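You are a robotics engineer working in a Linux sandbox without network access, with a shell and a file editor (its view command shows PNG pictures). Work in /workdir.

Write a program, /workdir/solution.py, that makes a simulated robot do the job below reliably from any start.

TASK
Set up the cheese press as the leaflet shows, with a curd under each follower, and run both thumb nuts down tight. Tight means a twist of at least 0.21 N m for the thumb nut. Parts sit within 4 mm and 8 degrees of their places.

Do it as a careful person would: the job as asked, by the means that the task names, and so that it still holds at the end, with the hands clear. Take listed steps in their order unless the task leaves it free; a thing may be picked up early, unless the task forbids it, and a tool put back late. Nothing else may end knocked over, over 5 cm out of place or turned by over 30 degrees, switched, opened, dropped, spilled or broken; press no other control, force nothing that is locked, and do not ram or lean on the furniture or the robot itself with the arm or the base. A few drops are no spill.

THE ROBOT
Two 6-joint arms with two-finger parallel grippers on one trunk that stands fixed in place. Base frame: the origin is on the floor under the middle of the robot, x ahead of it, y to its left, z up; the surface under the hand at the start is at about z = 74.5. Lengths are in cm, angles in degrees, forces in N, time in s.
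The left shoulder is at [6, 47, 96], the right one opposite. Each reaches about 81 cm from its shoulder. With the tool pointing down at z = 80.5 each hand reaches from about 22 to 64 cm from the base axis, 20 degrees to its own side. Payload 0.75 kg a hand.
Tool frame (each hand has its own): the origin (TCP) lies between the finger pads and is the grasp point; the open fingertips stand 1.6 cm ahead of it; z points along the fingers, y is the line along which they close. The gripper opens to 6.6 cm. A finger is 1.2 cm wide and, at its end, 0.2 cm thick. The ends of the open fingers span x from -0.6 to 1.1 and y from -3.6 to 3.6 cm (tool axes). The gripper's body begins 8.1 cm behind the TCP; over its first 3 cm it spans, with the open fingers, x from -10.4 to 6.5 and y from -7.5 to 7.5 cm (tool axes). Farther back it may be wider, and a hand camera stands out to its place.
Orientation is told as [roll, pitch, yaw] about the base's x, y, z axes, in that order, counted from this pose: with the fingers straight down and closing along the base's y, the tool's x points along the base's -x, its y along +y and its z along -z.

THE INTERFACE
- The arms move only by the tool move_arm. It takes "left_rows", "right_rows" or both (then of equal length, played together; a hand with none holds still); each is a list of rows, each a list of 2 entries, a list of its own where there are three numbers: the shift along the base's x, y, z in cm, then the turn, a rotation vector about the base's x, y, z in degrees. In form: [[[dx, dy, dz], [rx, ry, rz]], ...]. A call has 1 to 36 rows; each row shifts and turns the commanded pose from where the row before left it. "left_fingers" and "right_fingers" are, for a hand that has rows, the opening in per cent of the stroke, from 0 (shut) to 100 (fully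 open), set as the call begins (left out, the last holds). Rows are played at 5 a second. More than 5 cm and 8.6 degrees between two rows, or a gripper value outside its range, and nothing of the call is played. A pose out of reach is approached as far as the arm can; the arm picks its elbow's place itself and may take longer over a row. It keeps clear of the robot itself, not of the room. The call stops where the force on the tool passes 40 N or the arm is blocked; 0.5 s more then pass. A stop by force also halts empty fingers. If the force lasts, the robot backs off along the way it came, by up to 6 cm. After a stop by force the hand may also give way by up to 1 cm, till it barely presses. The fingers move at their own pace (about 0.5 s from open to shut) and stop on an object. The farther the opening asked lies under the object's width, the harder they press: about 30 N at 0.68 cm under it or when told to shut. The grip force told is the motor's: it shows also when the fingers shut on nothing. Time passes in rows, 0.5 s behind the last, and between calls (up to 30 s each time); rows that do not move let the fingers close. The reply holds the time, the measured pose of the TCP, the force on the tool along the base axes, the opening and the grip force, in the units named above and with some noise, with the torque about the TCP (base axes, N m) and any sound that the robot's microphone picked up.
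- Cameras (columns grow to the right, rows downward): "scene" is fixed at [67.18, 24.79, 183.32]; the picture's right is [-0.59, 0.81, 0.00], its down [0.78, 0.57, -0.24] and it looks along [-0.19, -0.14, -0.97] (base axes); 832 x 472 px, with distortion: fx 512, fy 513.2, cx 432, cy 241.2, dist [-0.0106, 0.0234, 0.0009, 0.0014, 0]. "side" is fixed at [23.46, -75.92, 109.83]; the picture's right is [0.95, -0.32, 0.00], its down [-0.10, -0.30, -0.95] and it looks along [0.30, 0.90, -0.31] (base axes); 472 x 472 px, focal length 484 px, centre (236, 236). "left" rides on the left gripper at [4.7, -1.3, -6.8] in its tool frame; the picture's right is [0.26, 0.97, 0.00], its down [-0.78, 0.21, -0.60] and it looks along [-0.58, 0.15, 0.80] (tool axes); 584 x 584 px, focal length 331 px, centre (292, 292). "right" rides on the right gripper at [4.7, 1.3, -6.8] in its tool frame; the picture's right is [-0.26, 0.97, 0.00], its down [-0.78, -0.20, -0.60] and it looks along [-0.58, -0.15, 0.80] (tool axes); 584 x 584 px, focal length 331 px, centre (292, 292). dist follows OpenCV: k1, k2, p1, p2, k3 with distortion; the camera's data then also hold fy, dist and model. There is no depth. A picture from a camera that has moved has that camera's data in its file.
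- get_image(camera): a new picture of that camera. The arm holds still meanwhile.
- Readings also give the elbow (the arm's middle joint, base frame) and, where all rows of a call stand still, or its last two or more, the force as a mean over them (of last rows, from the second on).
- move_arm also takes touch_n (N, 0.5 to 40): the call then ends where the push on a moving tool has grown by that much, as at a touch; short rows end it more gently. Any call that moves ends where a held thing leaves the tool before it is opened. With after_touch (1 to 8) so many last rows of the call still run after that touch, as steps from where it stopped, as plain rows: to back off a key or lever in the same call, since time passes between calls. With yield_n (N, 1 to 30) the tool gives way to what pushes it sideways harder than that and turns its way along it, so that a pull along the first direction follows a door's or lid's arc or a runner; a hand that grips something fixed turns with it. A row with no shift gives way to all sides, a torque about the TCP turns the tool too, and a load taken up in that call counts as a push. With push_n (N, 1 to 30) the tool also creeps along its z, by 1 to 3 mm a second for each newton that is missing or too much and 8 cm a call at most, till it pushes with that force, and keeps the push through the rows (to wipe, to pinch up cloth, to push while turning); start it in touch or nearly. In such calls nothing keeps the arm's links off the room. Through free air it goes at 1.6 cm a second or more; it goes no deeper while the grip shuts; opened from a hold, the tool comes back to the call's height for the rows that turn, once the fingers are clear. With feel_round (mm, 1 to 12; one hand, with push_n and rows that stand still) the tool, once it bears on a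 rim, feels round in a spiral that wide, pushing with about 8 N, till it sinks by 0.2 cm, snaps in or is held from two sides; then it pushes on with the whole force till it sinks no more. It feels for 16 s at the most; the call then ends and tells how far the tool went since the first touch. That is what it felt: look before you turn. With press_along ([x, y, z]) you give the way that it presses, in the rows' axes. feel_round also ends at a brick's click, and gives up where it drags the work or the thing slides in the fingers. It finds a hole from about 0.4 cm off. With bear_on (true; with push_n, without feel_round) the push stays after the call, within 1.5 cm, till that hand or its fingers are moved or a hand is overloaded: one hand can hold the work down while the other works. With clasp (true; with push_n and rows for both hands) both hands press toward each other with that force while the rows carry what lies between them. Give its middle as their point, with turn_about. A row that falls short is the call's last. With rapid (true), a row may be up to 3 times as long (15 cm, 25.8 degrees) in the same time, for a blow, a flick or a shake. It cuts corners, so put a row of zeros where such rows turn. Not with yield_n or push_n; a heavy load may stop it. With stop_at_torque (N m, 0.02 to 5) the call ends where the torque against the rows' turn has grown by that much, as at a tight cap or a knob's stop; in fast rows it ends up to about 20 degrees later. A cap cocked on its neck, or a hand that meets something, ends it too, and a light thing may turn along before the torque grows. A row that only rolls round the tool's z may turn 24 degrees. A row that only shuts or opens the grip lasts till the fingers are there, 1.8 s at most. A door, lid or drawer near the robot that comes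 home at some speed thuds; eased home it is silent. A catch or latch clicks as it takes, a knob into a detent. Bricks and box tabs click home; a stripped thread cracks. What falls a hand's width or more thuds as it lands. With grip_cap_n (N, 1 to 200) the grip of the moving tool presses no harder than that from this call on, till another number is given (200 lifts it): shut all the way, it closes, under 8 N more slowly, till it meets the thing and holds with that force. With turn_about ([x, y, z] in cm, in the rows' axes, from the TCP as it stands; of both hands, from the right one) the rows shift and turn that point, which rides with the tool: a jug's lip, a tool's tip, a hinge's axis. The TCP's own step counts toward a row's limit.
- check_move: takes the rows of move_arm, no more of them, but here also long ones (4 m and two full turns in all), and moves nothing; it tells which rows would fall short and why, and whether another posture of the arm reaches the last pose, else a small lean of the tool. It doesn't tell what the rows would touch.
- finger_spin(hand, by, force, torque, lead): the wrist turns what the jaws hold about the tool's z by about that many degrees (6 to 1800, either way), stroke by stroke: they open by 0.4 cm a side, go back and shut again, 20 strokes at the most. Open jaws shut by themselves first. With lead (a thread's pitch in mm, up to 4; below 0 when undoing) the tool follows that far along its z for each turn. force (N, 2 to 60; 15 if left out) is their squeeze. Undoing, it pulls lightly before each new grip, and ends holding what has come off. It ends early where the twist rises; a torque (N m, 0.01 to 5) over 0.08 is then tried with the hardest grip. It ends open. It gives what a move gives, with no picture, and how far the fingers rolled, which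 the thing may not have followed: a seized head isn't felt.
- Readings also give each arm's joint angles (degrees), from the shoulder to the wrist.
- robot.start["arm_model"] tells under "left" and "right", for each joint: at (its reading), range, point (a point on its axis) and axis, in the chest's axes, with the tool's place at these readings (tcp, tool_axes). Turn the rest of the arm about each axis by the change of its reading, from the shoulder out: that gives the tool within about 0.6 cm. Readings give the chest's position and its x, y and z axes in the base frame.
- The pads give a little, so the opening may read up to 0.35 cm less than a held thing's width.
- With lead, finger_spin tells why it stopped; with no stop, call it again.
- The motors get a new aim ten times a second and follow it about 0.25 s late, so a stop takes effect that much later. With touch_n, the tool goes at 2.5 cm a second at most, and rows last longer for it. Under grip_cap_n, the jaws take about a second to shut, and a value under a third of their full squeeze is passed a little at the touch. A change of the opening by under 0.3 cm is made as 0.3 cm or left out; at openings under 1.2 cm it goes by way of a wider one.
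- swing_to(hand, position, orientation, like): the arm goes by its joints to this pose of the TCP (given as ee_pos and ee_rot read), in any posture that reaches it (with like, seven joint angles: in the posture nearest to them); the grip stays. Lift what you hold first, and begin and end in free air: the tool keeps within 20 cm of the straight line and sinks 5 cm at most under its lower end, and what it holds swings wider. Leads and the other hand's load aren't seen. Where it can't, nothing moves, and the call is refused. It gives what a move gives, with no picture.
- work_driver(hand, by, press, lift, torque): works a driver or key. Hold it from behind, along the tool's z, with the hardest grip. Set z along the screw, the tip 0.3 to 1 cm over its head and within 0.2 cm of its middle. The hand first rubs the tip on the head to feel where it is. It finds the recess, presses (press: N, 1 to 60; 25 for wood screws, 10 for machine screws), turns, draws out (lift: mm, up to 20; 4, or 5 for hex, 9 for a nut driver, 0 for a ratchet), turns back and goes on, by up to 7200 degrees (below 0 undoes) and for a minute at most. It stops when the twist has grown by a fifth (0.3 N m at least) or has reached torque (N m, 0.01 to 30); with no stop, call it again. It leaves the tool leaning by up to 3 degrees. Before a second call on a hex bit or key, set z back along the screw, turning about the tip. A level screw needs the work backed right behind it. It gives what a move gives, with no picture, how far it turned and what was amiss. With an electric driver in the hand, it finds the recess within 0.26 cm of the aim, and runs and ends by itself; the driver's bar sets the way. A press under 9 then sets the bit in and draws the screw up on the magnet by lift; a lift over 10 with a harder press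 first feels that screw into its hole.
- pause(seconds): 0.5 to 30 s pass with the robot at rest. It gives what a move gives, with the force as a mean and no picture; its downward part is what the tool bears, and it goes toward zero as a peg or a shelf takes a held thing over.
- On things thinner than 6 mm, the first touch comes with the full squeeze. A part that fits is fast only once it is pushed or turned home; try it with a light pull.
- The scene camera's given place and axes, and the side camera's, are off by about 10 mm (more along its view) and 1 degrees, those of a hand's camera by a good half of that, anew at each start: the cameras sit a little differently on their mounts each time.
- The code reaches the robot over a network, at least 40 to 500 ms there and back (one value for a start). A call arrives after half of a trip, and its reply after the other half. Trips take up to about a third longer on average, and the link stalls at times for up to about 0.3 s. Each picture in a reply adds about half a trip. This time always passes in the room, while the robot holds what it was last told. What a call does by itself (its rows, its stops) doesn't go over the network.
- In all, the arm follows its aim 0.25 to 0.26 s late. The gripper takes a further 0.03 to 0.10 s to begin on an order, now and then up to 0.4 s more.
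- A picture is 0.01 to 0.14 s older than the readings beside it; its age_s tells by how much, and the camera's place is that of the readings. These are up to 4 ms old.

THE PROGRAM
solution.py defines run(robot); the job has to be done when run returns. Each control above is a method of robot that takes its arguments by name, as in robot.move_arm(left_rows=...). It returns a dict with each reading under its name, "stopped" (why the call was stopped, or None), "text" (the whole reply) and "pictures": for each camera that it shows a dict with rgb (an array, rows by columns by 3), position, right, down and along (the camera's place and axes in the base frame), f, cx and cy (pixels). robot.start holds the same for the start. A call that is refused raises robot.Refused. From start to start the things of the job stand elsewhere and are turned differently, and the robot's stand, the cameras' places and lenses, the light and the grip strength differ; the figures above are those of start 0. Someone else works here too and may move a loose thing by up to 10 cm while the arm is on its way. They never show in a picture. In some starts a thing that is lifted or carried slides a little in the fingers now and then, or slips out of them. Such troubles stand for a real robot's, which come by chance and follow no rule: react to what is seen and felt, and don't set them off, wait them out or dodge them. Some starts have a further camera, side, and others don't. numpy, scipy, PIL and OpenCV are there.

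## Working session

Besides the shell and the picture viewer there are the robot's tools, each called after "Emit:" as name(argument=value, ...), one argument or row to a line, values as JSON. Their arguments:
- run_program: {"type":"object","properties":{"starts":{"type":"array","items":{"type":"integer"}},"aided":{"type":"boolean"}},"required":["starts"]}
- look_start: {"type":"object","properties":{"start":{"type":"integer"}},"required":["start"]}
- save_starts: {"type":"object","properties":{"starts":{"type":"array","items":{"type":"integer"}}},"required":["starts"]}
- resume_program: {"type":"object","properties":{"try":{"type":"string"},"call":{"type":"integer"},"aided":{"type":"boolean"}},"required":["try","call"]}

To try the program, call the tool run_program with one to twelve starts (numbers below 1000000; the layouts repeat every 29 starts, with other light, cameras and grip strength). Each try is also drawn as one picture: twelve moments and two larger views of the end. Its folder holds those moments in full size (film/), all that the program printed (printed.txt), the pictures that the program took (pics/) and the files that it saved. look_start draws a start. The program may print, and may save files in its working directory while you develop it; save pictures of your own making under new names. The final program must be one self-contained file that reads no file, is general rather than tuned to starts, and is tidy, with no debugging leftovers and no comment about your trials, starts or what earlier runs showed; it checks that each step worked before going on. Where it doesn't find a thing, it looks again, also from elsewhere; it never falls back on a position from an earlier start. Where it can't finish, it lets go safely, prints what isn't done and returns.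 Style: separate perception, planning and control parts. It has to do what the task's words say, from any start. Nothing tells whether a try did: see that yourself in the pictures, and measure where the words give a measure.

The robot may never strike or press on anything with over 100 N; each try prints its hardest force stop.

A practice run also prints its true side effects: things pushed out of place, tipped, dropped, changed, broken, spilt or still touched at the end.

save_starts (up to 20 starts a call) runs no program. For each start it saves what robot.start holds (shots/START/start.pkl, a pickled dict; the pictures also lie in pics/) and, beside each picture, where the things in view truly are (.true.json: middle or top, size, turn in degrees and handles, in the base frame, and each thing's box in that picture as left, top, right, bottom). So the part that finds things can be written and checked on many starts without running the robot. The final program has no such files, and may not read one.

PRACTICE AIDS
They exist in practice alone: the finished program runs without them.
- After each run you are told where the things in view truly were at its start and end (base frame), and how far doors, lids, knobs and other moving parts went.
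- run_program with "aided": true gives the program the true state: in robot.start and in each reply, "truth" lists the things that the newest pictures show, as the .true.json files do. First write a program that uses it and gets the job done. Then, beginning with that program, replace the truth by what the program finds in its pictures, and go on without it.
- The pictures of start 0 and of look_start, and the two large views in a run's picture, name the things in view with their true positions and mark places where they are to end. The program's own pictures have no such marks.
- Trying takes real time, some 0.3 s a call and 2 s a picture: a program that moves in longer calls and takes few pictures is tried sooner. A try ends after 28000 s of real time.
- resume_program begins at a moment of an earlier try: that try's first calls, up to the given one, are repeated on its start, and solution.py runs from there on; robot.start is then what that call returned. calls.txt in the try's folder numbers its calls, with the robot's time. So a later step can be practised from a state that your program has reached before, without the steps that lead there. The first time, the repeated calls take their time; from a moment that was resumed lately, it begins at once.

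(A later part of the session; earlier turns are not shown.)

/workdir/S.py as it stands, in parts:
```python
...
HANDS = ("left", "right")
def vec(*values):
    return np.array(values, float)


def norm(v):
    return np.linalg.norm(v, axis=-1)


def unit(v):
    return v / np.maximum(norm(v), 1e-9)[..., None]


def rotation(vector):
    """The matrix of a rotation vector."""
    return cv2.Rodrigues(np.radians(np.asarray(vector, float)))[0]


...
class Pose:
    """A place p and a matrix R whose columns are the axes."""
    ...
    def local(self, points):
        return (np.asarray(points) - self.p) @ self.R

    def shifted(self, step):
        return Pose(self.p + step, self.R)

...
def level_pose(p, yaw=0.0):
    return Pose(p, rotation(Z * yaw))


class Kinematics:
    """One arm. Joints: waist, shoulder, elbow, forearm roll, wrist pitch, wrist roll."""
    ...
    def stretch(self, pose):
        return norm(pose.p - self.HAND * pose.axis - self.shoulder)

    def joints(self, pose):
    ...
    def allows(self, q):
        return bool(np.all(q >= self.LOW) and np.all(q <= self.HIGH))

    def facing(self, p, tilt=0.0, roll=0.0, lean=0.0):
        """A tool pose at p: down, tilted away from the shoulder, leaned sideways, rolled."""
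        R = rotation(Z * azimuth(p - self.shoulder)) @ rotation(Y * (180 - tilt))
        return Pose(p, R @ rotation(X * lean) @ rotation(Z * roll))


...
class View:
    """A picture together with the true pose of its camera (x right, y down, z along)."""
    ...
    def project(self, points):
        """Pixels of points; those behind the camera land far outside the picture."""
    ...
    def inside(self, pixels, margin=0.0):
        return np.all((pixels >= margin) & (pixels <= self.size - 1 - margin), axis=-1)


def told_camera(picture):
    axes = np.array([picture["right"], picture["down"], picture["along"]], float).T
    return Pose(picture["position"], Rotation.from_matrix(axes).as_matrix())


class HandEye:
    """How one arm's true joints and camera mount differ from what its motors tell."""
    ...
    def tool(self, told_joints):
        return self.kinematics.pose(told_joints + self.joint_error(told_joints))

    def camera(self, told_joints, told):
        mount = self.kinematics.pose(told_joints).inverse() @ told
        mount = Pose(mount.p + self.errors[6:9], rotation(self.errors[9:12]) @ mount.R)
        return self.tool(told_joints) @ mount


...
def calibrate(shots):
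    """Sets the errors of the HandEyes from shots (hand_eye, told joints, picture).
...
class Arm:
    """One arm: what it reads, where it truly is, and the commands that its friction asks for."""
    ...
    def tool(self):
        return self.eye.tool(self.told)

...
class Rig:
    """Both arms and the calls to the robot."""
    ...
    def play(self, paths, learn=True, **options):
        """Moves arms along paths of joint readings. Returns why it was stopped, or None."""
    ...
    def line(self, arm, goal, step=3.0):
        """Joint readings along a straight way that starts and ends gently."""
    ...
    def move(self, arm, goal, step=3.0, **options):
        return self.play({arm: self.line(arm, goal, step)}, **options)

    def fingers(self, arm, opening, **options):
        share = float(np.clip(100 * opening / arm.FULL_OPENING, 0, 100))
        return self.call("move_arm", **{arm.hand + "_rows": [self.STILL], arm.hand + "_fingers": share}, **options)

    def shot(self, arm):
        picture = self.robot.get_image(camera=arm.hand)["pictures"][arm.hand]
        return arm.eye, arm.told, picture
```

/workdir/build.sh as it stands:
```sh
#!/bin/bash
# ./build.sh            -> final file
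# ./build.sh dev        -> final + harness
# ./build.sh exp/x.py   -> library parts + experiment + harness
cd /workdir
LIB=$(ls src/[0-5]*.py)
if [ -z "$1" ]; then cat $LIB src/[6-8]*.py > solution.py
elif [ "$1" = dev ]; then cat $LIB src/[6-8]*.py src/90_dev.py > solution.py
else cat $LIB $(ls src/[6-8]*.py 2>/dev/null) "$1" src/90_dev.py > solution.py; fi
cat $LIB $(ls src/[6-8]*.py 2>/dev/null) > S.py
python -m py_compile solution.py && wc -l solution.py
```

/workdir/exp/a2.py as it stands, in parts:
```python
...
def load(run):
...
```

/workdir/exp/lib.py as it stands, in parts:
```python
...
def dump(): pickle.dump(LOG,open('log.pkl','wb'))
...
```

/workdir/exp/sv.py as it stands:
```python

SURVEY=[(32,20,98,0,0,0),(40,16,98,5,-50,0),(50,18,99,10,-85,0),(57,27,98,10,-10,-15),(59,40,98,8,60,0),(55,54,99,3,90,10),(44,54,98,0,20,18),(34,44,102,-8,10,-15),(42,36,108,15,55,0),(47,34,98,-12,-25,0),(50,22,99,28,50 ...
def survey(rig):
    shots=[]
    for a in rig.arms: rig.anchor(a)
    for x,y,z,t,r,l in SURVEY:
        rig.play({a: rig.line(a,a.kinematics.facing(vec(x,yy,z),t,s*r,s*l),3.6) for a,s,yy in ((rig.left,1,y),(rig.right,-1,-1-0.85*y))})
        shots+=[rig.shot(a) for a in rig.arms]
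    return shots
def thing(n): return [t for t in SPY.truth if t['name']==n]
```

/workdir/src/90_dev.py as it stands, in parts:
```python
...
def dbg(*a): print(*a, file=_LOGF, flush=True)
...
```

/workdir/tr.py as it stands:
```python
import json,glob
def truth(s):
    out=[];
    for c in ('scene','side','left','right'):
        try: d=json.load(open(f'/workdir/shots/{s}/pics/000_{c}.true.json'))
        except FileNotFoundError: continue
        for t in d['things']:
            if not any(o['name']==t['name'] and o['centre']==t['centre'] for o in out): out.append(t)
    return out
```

```bash
cd /workdir; export OMP_NUM_THREADS=1; cat > exp/cal.py <<'EOF'
import sys,pickle,time; sys.path.insert(0,'/workdir')
from S import *
np.set_printoptions(precision=2,suppress=True,linewidth=200)
for d in sys.argv[1:]:
    sh=pickle.load(open(d+'/shots.pkl','rb'))
    eyes=[HandEye(Kinematics((6,y,96))) for y in (47,-47)]; t=time.time()
    r=calibrate([(eyes[int(s[0])],s[1],s[2]) for s in sh])
    print(d,r,round(time.time()-t),'\n ',eyes[0].errors,'\n ',eyes[1].errors,flush=True)
    pickle.dump([e.errors for e in eyes],open(d+'/errors.pkl','wb'))
EOF
(python exp/cal.py runs/011_start{0,1,2,4,9,10} > v/cal1.txt &  python exp/cal.py runs/011_start{12,13,14,16,23,27} > v/cal2.txt; wait); cat v/cal1.txt v/cal2.txt
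cat exp/sv.py > exp/e7.py; cat >> exp/e7.py <<'EOF'
def run(robot):
    rig=Rig(robot); T=list(SPY.truth)
    shots=survey(rig); dbg(calibrate(shots)); _pickle.dump([a.eye.errors for a in rig.arms],open('errors.pkl','wb'))
    out=[(e is rig.right.eye,q,p,6.6,'survey') for e,q,p in shots]
    def snap(a,tag):
        e,q,p=rig.shot(a); out.append((a is rig.right,q,p,a.opening,tag,rig.right.told))
    park={a:a.kinematics.facing(vec(30,s*38,100)) for a,s in((rig.left,1),(rig.right,-1))}
    rig.play({a:rig.line(a,park[a]) for a in rig.arms})
    base=[t for t in T if 'base' in t['name']][0]; B=level_pose(base['centre'],base['yaw']); rods=[B([s*10,0,0])[:2] for s in (-1,1)]
    for a,names in((rig.left,['whey pan','cheese mold','press spring']),(rig.right,['cheese curd','follower','press bar','thumb nut'])):
        k=a.kinematics
        for n in names:
            t=max([t for t in T if t['name']==n],key=lambda t:min(norm(r-t['centre'][:2]) for r in rods)); c=np.array(t['centre'])
            for dt,roll,lean in[(0,0,0),(0,80,0),(0,40,22),(22,0,0),(0,-40,-22),(0,-85,0)]:
                for tilt in range(0,50,4):
                    g=k.facing(c,tilt+dt,roll,lean); g=g.shifted(-g.axis*(9.5 if t['size'][0]>6 else 8))
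                    if k.stretch(g)<58 and k.allows(k.joints(g)): break
                else: continue
                if min(norm(r-g.p[:2]) for r in rods)<14: continue
                if norm((g.p-a.tool.p)[:2])>9:
                    rig.move(a,Pose([*a.tool.p[:2],max(93,a.tool.p[2])],a.tool.R).shifted(-2*unit(a.tool.p-k.shoulder))); rig.move(a,k.facing(g.p*[1,1,0]+[-3,0,93],20,0))
                rig.move(a,g); snap(a,n)
        rig.move(a,a.tool.shifted(vec(-5,0,10))); rig.move(a,park[a])
    for w in(5.5,4.4,3.3,2.2,1.2,0,6.6):
        for a in rig.arms: rig.fingers(a,w); snap(a,'own')
    rig.move(rig.left,Pose([30,16,97],rotation(X*-40)@rotation(Z*-90)@Arm.FINGERS_DOWN))
    for roll in(-130,-90,-45,0,45,90,130):
        rig.move(rig.right,rig.right.kinematics.facing(vec(29,-8,90),0,roll)); snap(rig.left,'other')
    _pickle.dump(out,open('shots.pkl','wb'))
EOF
./build.sh exp/e7.py
```

```text
runs/011_start0 (np.float64(0.30609094376014834), np.int64(734)) 17 
  [-0.18  0.18 -0.42  0.75  3.92 -1.09 -0.2  -0.02  0.02  0.05  0.74 -0.04 -0.06 -0.09 -0.08] 
  [-0.53 -0.53  0.49  1.29  1.95  1.3   0.29 -0.36 -0.19  0.05 -0.05  0.09 -0.02  0.   -0.1 ]
runs/011_start1 (np.float64(0.2765086323329422), np.int64(957)) 18 
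  [ 0.42 -0.13  0.   -1.44  0.2  -0.32 -0.54  0.08  0.56 -0.1  -0.51 -0.01  0.08 -0.02  0.02] 
  [-0.22 -0.23  0.42  0.72 -0.6  -1.76 -0.38 -0.34  0.89  0.51  0.14 -0.05 -0.02 -0.03 -0.14]
runs/011_start2 (np.float64(0.2591896505897092), np.int64(946)) 19 
  [ 1.38  0.23  0.33 -4.3  -0.12  1.69  0.52  0.   -0.61  0.52  0.44  0.06 -0.   -0.05 -0.05] 
  [ 1.89  0.75  0.09 -5.98 -0.84  1.31 -0.14 -0.43 -0.14  0.15  0.05  0.08  0.06 -0.02  0.02]
runs/011_start4 (np.float64(0.3883935248625344), np.int64(1111)) 18 
  [ 0.8  -0.03 -0.87 -1.28 -0.39 -2.02  0.2   0.52 -0.1  -0.23 -0.47 -0.12 -0.03  0.14  0.21] 
  [-1.54 -0.04 -0.83  4.94 -0.78  0.38  0.14  0.05  0.1   0.31 -0.36  0.02 -0.09 -0.02 -0.01]
runs/011_start9 (np.float64(0.2780359316048), np.int64(1080)) 17 
  [ 0.93  0.02 -0.1  -3.62 -0.59  3.89 -0.35 -0.18  0.33  0.08 -0.21  0.18  0.03 -0.   -0.02] 
  [-0.47  0.18 -0.09  0.06  0.81 -0.44  0.59  0.44 -1.02 -0.13  0.06 -0.04 -0.05  0.01  0.01]
runs/011_start10 (np.float64(0.31412907121412165), np.int64(837)) 15 
  [-1.02  0.13 -0.32  2.36 -2.61 -0.41 -0.3  -0.04  1.18  0.73 -0.04 -0.    0.12 -0.01  0.03] 
  [-0.34  0.19 -0.24  0.79 -1.64  2.58 -0.71  0.49  0.7  -0.01  0.23  0.05 -0.04 -0.03 -0.09]
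runs/011_start12 (np.float64(0.30497207082543104), np.int64(1282)) 19 
  [-1.33  0.23  0.34  2.39 -0.14  1.14  0.49 -0.43 -0.59 -0.69 -0.11  0.07  0.05  0.03  0.06] 
  [ 2.16  0.81 -0.32 -6.94  2.28  1.01 -0.64  0.04  0.44  0.05 -0.34  0.02  0.07 -0.03 -0.01]
runs/011_start13 (np.float64(0.2605681688476252), np.int64(1098)) 19 
  [-0.29 -0.05  0.26  1.14 -1.34 -0.1  -0.56  0.3   0.16  0.5  -0.35 -0.02  0.06 -0.02 -0.04] 
  [-0.75 -0.23  0.45  2.36 -1.52 -2.56  0.14  0.16  0.11  0.14  0.05 -0.11  0.02 -0.02 -0.04]
runs/011_start14 (np.float64(0.2934464968536062), np.int64(1112)) 17 
  [ 0.54  0.04  0.32 -2.14 -0.55 -2.39 -0.52  0.5   1.09  0.29 -1.09 -0.13  0.08 -0.02 -0.06] 
  [-1.86 -0.21  0.35  4.48  1.74 -2.62  0.12  0.19 -0.85 -0.06  0.16 -0.12 -0.04 -0.04 -0.12]
runs/011_start16 (np.float64(0.28969520008758765), np.int64(991)) 19 
  [-1.52  0.27 -0.07  4.13  0.27 -2.14  0.08  0.1   0.03  0.27 -0.28 -0.1   0.06 -0.04  0.08] 
  [-1.21 -0.03  0.05  2.91  1.66 -1.92  0.37 -0.01  0.31 -0.24 -0.03 -0.07  0.07 -0.04 -0.09]
runs/011_start23 (np.float64(0.26465608023718057), np.int64(1107)) 18 
  [-0.84  0.06 -0.35  0.92 -2.58 -4.51 -0.17 -0.08 -0.17 -0.16 -0.01 -0.17  0.05  0.06  0.02] 
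  [-1.11  0.36 -0.8   1.72  1.03 -0.96 -0.77 -0.07  0.52 -0.57 -0.2  -0.05  0.   -0.06 -0.08]
runs/011_start27 (np.float64(0.2753777075208016), np.int64(946)) 17 
  [-0.2   0.44  0.33  0.44 -1.07 -0.87 -0.29 -0.09  0.02  0.25  0.13 -0.02  0.01  0.05  0.08] 
  [-0.26  0.26  0.57  0.51 -0.9  -2.46  0.35  0.07 -0.68  0.19  0.48 -0.1  -0.02 -0.02  0.05]
507 solution.py
```

Emit:
run_program(
  starts=[0,16],
  aided=true,
)

```text
start 0: the program ran to its end; ended at 273 s after 171 calls; force stops 0; side effects: none; picture: runs/012_start0/film.png
truly, at the start (base frame, cm): cheese press base middle [44.9, 11.2, 83.3], turned 101.0 degrees; whey pan middle [66.7, 45.7, 76.3], turned 103.0 degrees; cheese mold middle [47.8, 52.1, 78.5], turned -107.0 degrees; cheese curd middle [54.2, -10.2, 77.5], turned -85.0 degrees; follower middle [36.8, -17.6, 77.3], turned 173.0 degrees; cheese mold middle [60.1, 28.6, 78.5], turned -52.0 degrees; cheese curd middle [55.0, -19.2, 77.5], turned -85.0 degrees; follower middle [41.3, -8.2, 77.7], turned -61.0 degrees; press bar middle [63.2, -17.9, 77.1], turned -85.0 degrees; press spring middle [48.5, 31.5, 77.0], turned 86.0 degrees; press spring middle [42.7, 27.6, 77.0], turned -178.0 degrees; thumb nut middle [57.5, -26.4, 76.3], turned 131.0 degrees; thumb nut middle [41.6, -28.9, 76.3], turned 155.0 degrees; second cheese press parts board middle [53.0, -18.8, 75.4], turned -85.0 degrees
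truly, at the end (base frame, cm): cheese press base middle [44.9, 11.2, 83.3], turned 101.0 degrees; whey pan middle [66.7, 45.7, 76.3], turned 103.0 degrees; cheese mold middle [47.8, 52.1, 78.5], turned -107.0 degrees; cheese curd middle [54.2, -10.2, 77.5], turned -85.0 degrees; follower middle [36.8, -17.6, 77.3], turned 173.0 degrees; cheese mold middle [60.1, 28.6, 78.5], turned -52.0 degrees; cheese curd middle [55.0, -19.2, 77.5], turned -85.0 degrees; follower middle [41.3, -8.2, 77.7], turned -61.0 degrees; press bar middle [63.2, -17.9, 77.1], turned -85.0 degrees; press spring middle [48.5, 31.5, 77.0], turned 86.0 degrees; press spring middle [42.7, 27.6, 77.0], turned -178.0 degrees; thumb nut middle [57.5, -26.4, 76.3], turned 131.0 degrees; thumb nut middle [41.6, -28.9, 76.3], turned 155.0 degrees; second cheese press parts board middle [53.0, -18.8, 75.4], turned -85.0 degrees; first cheese press parts board middle [53.5, 39.0, 75.6], turned -90.0 degrees

start 16: the program ran to its end; ended at 301 s after 179 calls; force stops 0; side effects: none; picture: runs/012_start16/film.png
truly, at the start (base frame, cm): cheese press base middle [49.5, 11.5, 83.3], turned 81.0 degrees; whey pan middle [61.8, 40.0, 76.3], turned -90.0 degrees; cheese mold middle [55.0, 53.0, 78.5], turned 81.0 degrees; cheese curd middle [55.3, -12.0, 77.5], turned -91.0 degrees; follower middle [46.8, -11.3, 77.7], turned 33.0 degrees; cheese mold middle [49.0, 41.8, 78.5], turned -133.0 degrees; cheese curd middle [55.1, -21.0, 77.5], turned -91.0 degrees; follower middle [36.6, -8.6, 77.2], turned -29.0 degrees; press bar middle [63.7, -26.5, 77.1], turned -100.0 degrees; press spring middle [60.5, 28.1, 77.0], turned 83.0 degrees; press spring middle [37.0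, 28.7, 76.0], turned -81.0 degrees; thumb nut middle [55.6, -33.1, 76.3], turned 152.0 degrees; thumb nut middle [48.1, -24.4, 76.3], turned -96.0 degrees; second cheese press parts board middle [53.1, -20.4, 75.4], turned -91.0 degrees; first cheese press parts board middle [54.3, 40.0, 75.6], turned -90.0 degrees
truly, at the end (base frame, cm): cheese press base middle [49.5, 11.5, 83.3], turned 81.0 degrees; whey pan middle [61.8, 40.0, 76.3], turned -90.0 degrees; cheese mold middle [55.0, 53.0, 78.5], turned 81.0 degrees; cheese curd middle [55.3, -12.0, 77.5], turned -91.0 degrees; follower middle [46.8, -11.3, 77.7], turned 33.0 degrees; cheese mold middle [49.0, 41.8, 78.5], turned -133.0 degrees; cheese curd middle [55.1, -21.0, 77.5], turned -91.0 degrees; follower middle [36.6, -8.6, 77.2], turned -29.0 degrees; press bar middle [63.7, -26.5, 77.1], turned -100.0 degrees; press spring middle [60.5, 28.1, 77.0], turned 83.0 degrees; press spring middle [37.0, 28.7, 76.0], turned -81.0 degrees; thumb nut middle [55.6, -33.1, 76.3], turned 152.0 degrees; thumb nut middle [48.1, -24.4, 76.3], turned -96.0 degrees; second cheese press parts board middle [53.1, -20.4, 75.4], turned -91.0 degrees; first cheese press parts board middle [54.3, 40.0, 75.6], turned -90.0 degrees
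```

```bash
cd /workdir; export OMP_NUM_THREADS=1; cat > exp/ds.py <<'EOF'
import sys,pickle,time; sys.path.insert(0,'/workdir')
from S import *
from tr import truth
np.set_printoptions(precision=2,suppress=True,linewidth=200)
def load(d):
    sh=pickle.load(open(d+'/shots.pkl','rb')); er=pickle.load(open(d+'/errors.pkl','rb'))
    eyes=[HandEye(Kinematics((6,y,96))) for y in (47,-47)]
    for e,x in zip(eyes,er): e.errors=x
    V=[]
    for s in sh:
        e=eyes[int(s[0])]; v=View(s[2],e.camera(s[1],told_camera(s[2])),e.tool(s[1]),s[3] if len(s)>3 else 6.6)
        v.tag=s[4] if len(s)>4 else 'survey'; v.hand=HANDS[int(s[0])]
        if len(s)>5: v.right=eyes[1].tool(s[5])
        V.append(v)
    return V
def sheet(ims,cols,out='/workdir/v/a.png'):
    h=max(i.shape[0] for i in ims); w=max(i.shape[1] for i in ims); cols=min(cols,len(ims)); rows=(len(ims)+cols-1)//cols
    m=np.zeros((rows*h,cols*w,3),np.uint8)
    for k,i in enumerate(ims): m[k//cols*h:k//cols*h+i.shape[0],k%cols*w:k%cols*w+i.shape[1]]=i
    cv2.imwrite(out,m[...,::-1])
def crop(v,p,rad,size=300,pts=(),cols=None):
    c=v.project(np.array(p,float)); r=rad*v.f[0]/norm(v.camera.p-p); s=size/2/r
    M=np.array([[-s,0,size/2+s*c[0]],[0,-s,size/2+s*c[1]]])
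    im=cv2.warpAffine(v.rgb,M,(size,size),flags=cv2.INTER_CUBIC)
    for k,q in enumerate(pts):
        q=M@[*q,1]; cv2.circle(im,(int(q[0]*16),int(q[1]*16)),16,(255,0,0) if cols is None else tuple(int(x) for x in cols[k]),-1,cv2.LINE_AA,4)
    return im
EOF
cat > exp/a7.py <<'EOF'
from ds import *
V=load('runs/012_start16'); T=truth(16); ims=[]
for n in ['whey pan','cheese mold','press spring','cheese curd','follower','thumb nut']:
    vs=[v for v in V if v.tag==n]
    if not vs: continue
    t=min([t for t in T if t['name']==n],key=lambda t:norm(vs[0].tool.p-t['centre']))
    for v in (vs+vs)[:6:2]+vs[3:4]: ims.append(crop(v,t['centre'],max(t['size'])*.72,310))
sheet(ims,8)
V0=load('runs/012_start0')
sheet([cv2.resize(v.rgb[::-1,::-1],(380,380),interpolation=cv2.INTER_AREA) for v in [v for v in V if v.tag=='other'][1:6]+[v for v in V if v.tag=='own' and v.hand=='right'][1:6]],5,'v/b.png')
EOF
python exp/a7.py
```

```text
(no output)
```

View /workdir/v/a.png

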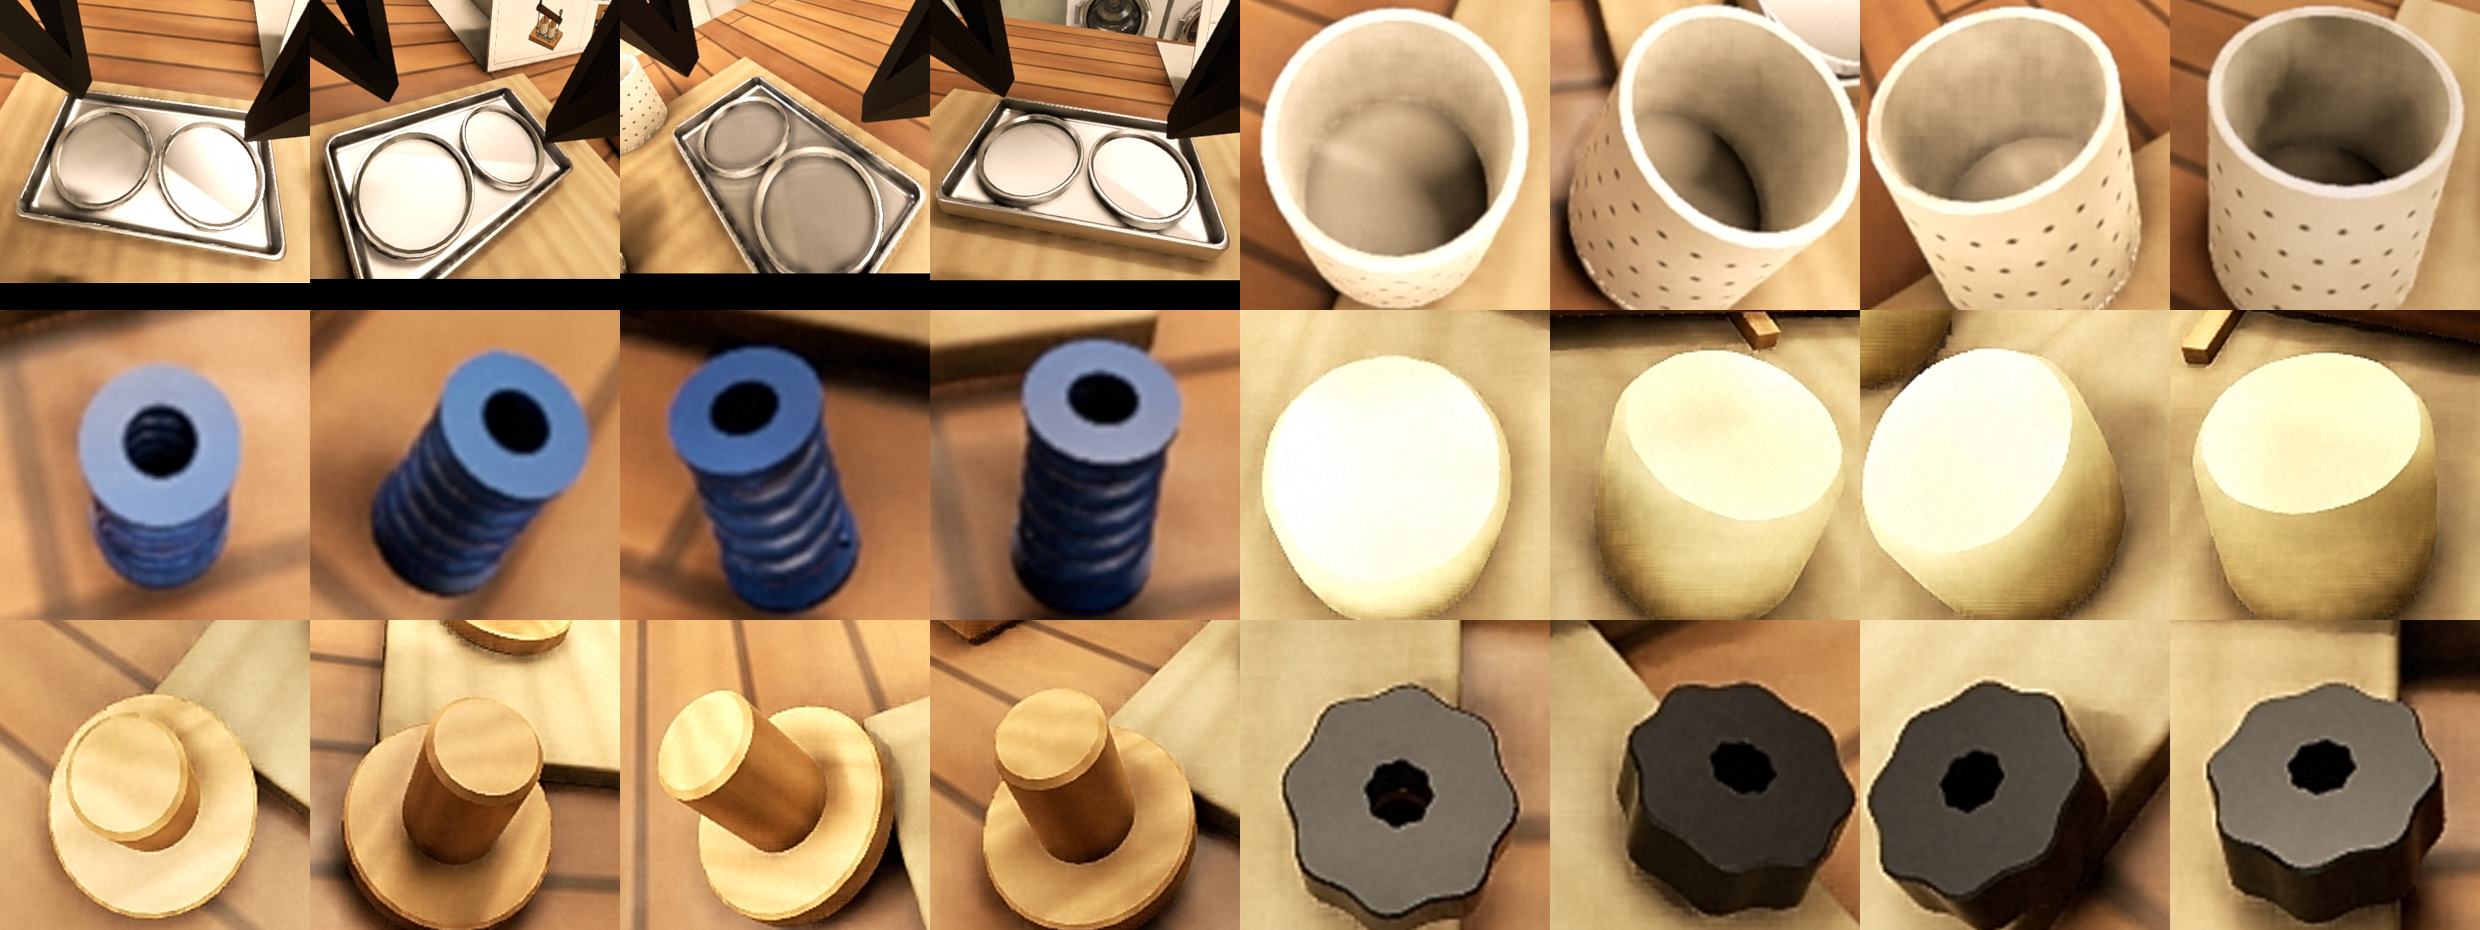

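View /workdir/v/b.png

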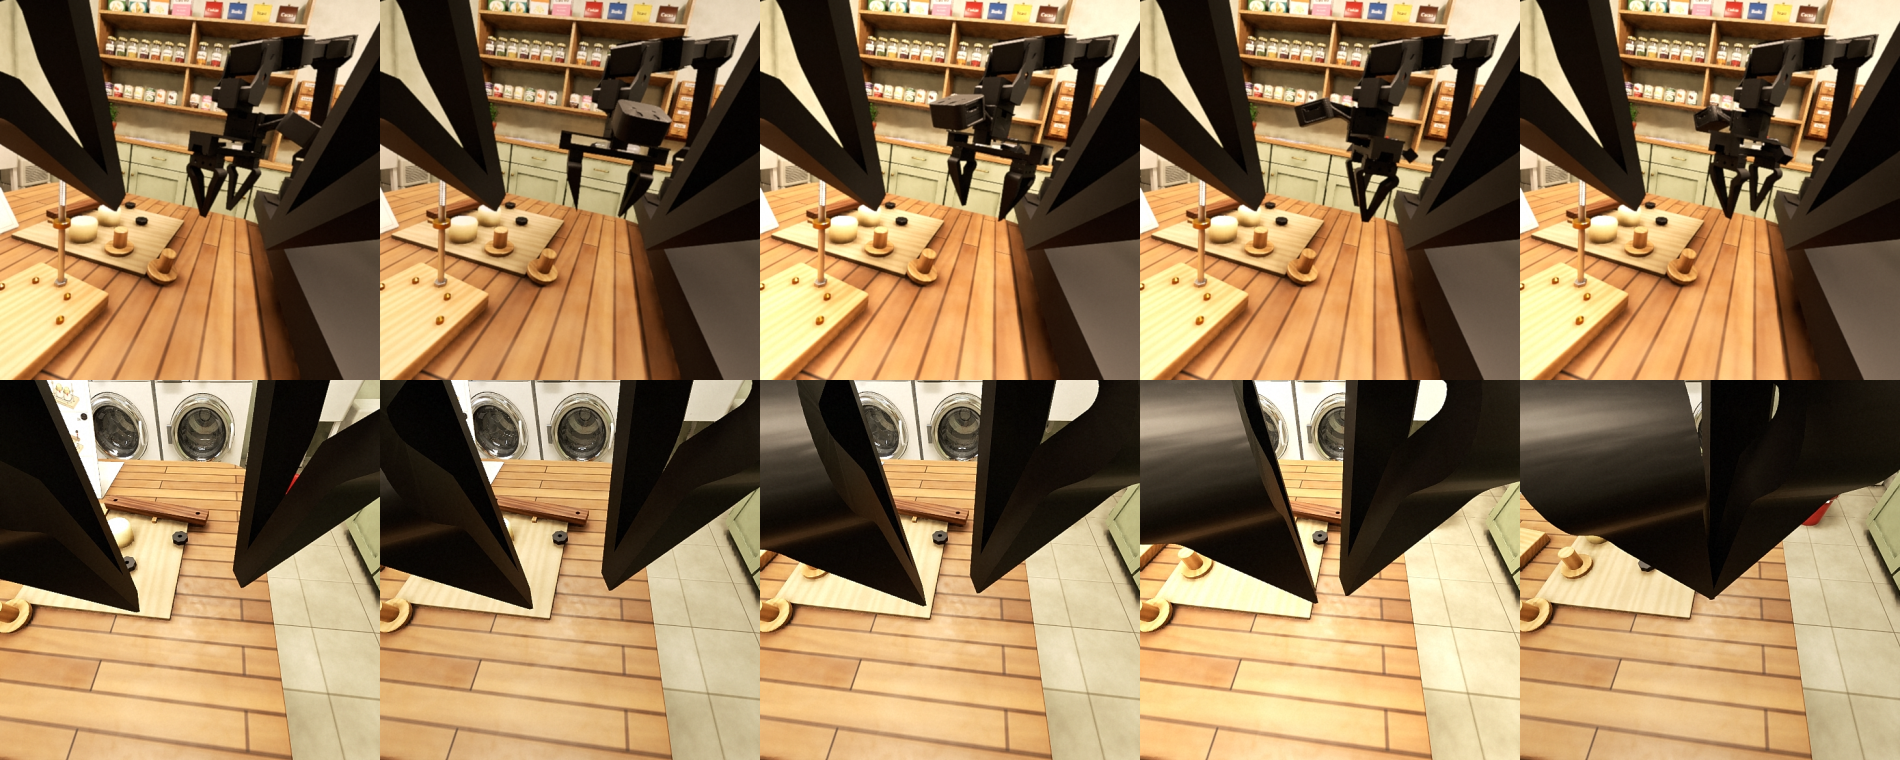

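```bash
cd /workdir; export OMP_NUM_THREADS=1; cat > exp/a8.py <<'EOF'
from ds import *
V=load('runs/012_start16')+load('runs/012_start0')
def bright(v): return cv2.blur(v.rgb.max(2),(1,1))>105
def carve(P,items):
    n=np.zeros(P.shape[:-1],int)
    for v,T in items:
        W=T(P); px=v.project(W); ok=v.inside(px)&(v.camera.local(W)[...,2]>.3); b=bright(v)
        px=np.where(ok[...,None],px,0).round().astype(int); n+=ok&b[px[...,1],px[...,0]]
    return n
def show(occ,xs,ys,zs,s):
    ims=[]
    for ax,(u,w) in ((1,(xs,zs)),(0,(ys,zs))):
        im=np.repeat((255-200*occ.any(ax).T.astype(np.uint8))[...,None],3,2); im=cv2.resize(im,None,fx=s,fy=s,interpolation=0)
        for a in range(int(u[0]),int(u[-1])+1):
            c=int(((a-u[0])/(u[1]-u[0])+.5)*s); cv2.line(im,(c,0),(c,2000),(255,0,0) if a==0 else (150,150,255),1); cv2.putText(im,str(a),(c,10),0,.35,(255,0,0))
        for a in range(int(w[0]),int(w[-1])+1):
            c=int(((a-w[0])/(w[1]-w[0])+.5)*s); cv2.line(im,(0,c),(2000,c),(255,0,0) if a==0 else (150,150,255),1); cv2.putText(im,str(a),(0,c),0,.35,(255,0,0))
        ims.append(im)
    return ims
xs,ys,zs=np.arange(-4,4.6,.05),np.arange(-1,4.5,.05),np.arange(-8,2.5,.05)
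P=np.stack(np.meshgrid(xs,ys,zs,indexing='ij'),-1).astype(np.float32)
items=[]
for v in V:
    for sg in(1,-1):
        M=np.diag([1.,sg,1])
        if v.tag=='own': items.append((v,v.tool@Pose([0,sg*v.opening/2,0],M)))
        if v.tag=='other': items.append((v,v.right@Pose([0,sg*3.3,0],M)))
print([round(v.opening,2) for v in V if v.tag=='own'][:14])
n=carve(P,items); occ=n<=3
ims=show(occ,xs,ys,zs,3)
for z in(1.5,1.3,1,.5,0,-1,-2,-3,-4,-5,-6,-7):
    o=occ[:,:,np.argmin(abs(zs-z))]
    if o.any(): print(z,'x',xs[o.any(1)][[0,-1]],'y',ys[o.any(0)][[0,-1]])
xs,ys,zs=np.arange(-14,10,.15),np.arange(-10,10,.15),np.arange(-24,3,.15)
P=np.stack(np.meshgrid(xs,ys,zs,indexing='ij'),-1).astype(np.float32)
n=carve(P,[(v,v.right) for v in V if v.tag=='other']); ims+=show(n<=1,xs,ys,zs,3)
sheet(ims,4)
EOF
time python exp/a8.py
```

```text
[5.5, 5.5, 4.39, 4.39, 3.3, 3.3, 2.21, 2.21, 1.2, 1.2, 0.0, 0.0, 6.6, 6.6]
1.3 x [-0.05  0.75] y [0.1  0.25]
1 x [-0.3   0.85] y [0.1  0.45]
0.5 x [-0.5  1. ] y [0.1 0.7]
0 x [-0.7  1.1] y [0.15 1.05]
-1 x [-1.2  1.4] y [0.25 2.25]
-2 x [-1.6  1.6] y [0.3 2.7]
-3 x [-2.15  1.9 ] y [0.4  2.45]
-4 x [-2.45  2.25] y [0.5  2.55]
-5 x [-2.8  2.8] y [0.65 2.75]
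-6 x [-2.2  2.1] y [0.25 3.  ]
-7 x [-2.25  2.5 ] y [0.25 3.2 ]
real	0m32.220s
user	0m26.442s
sys	0m5.771s
```

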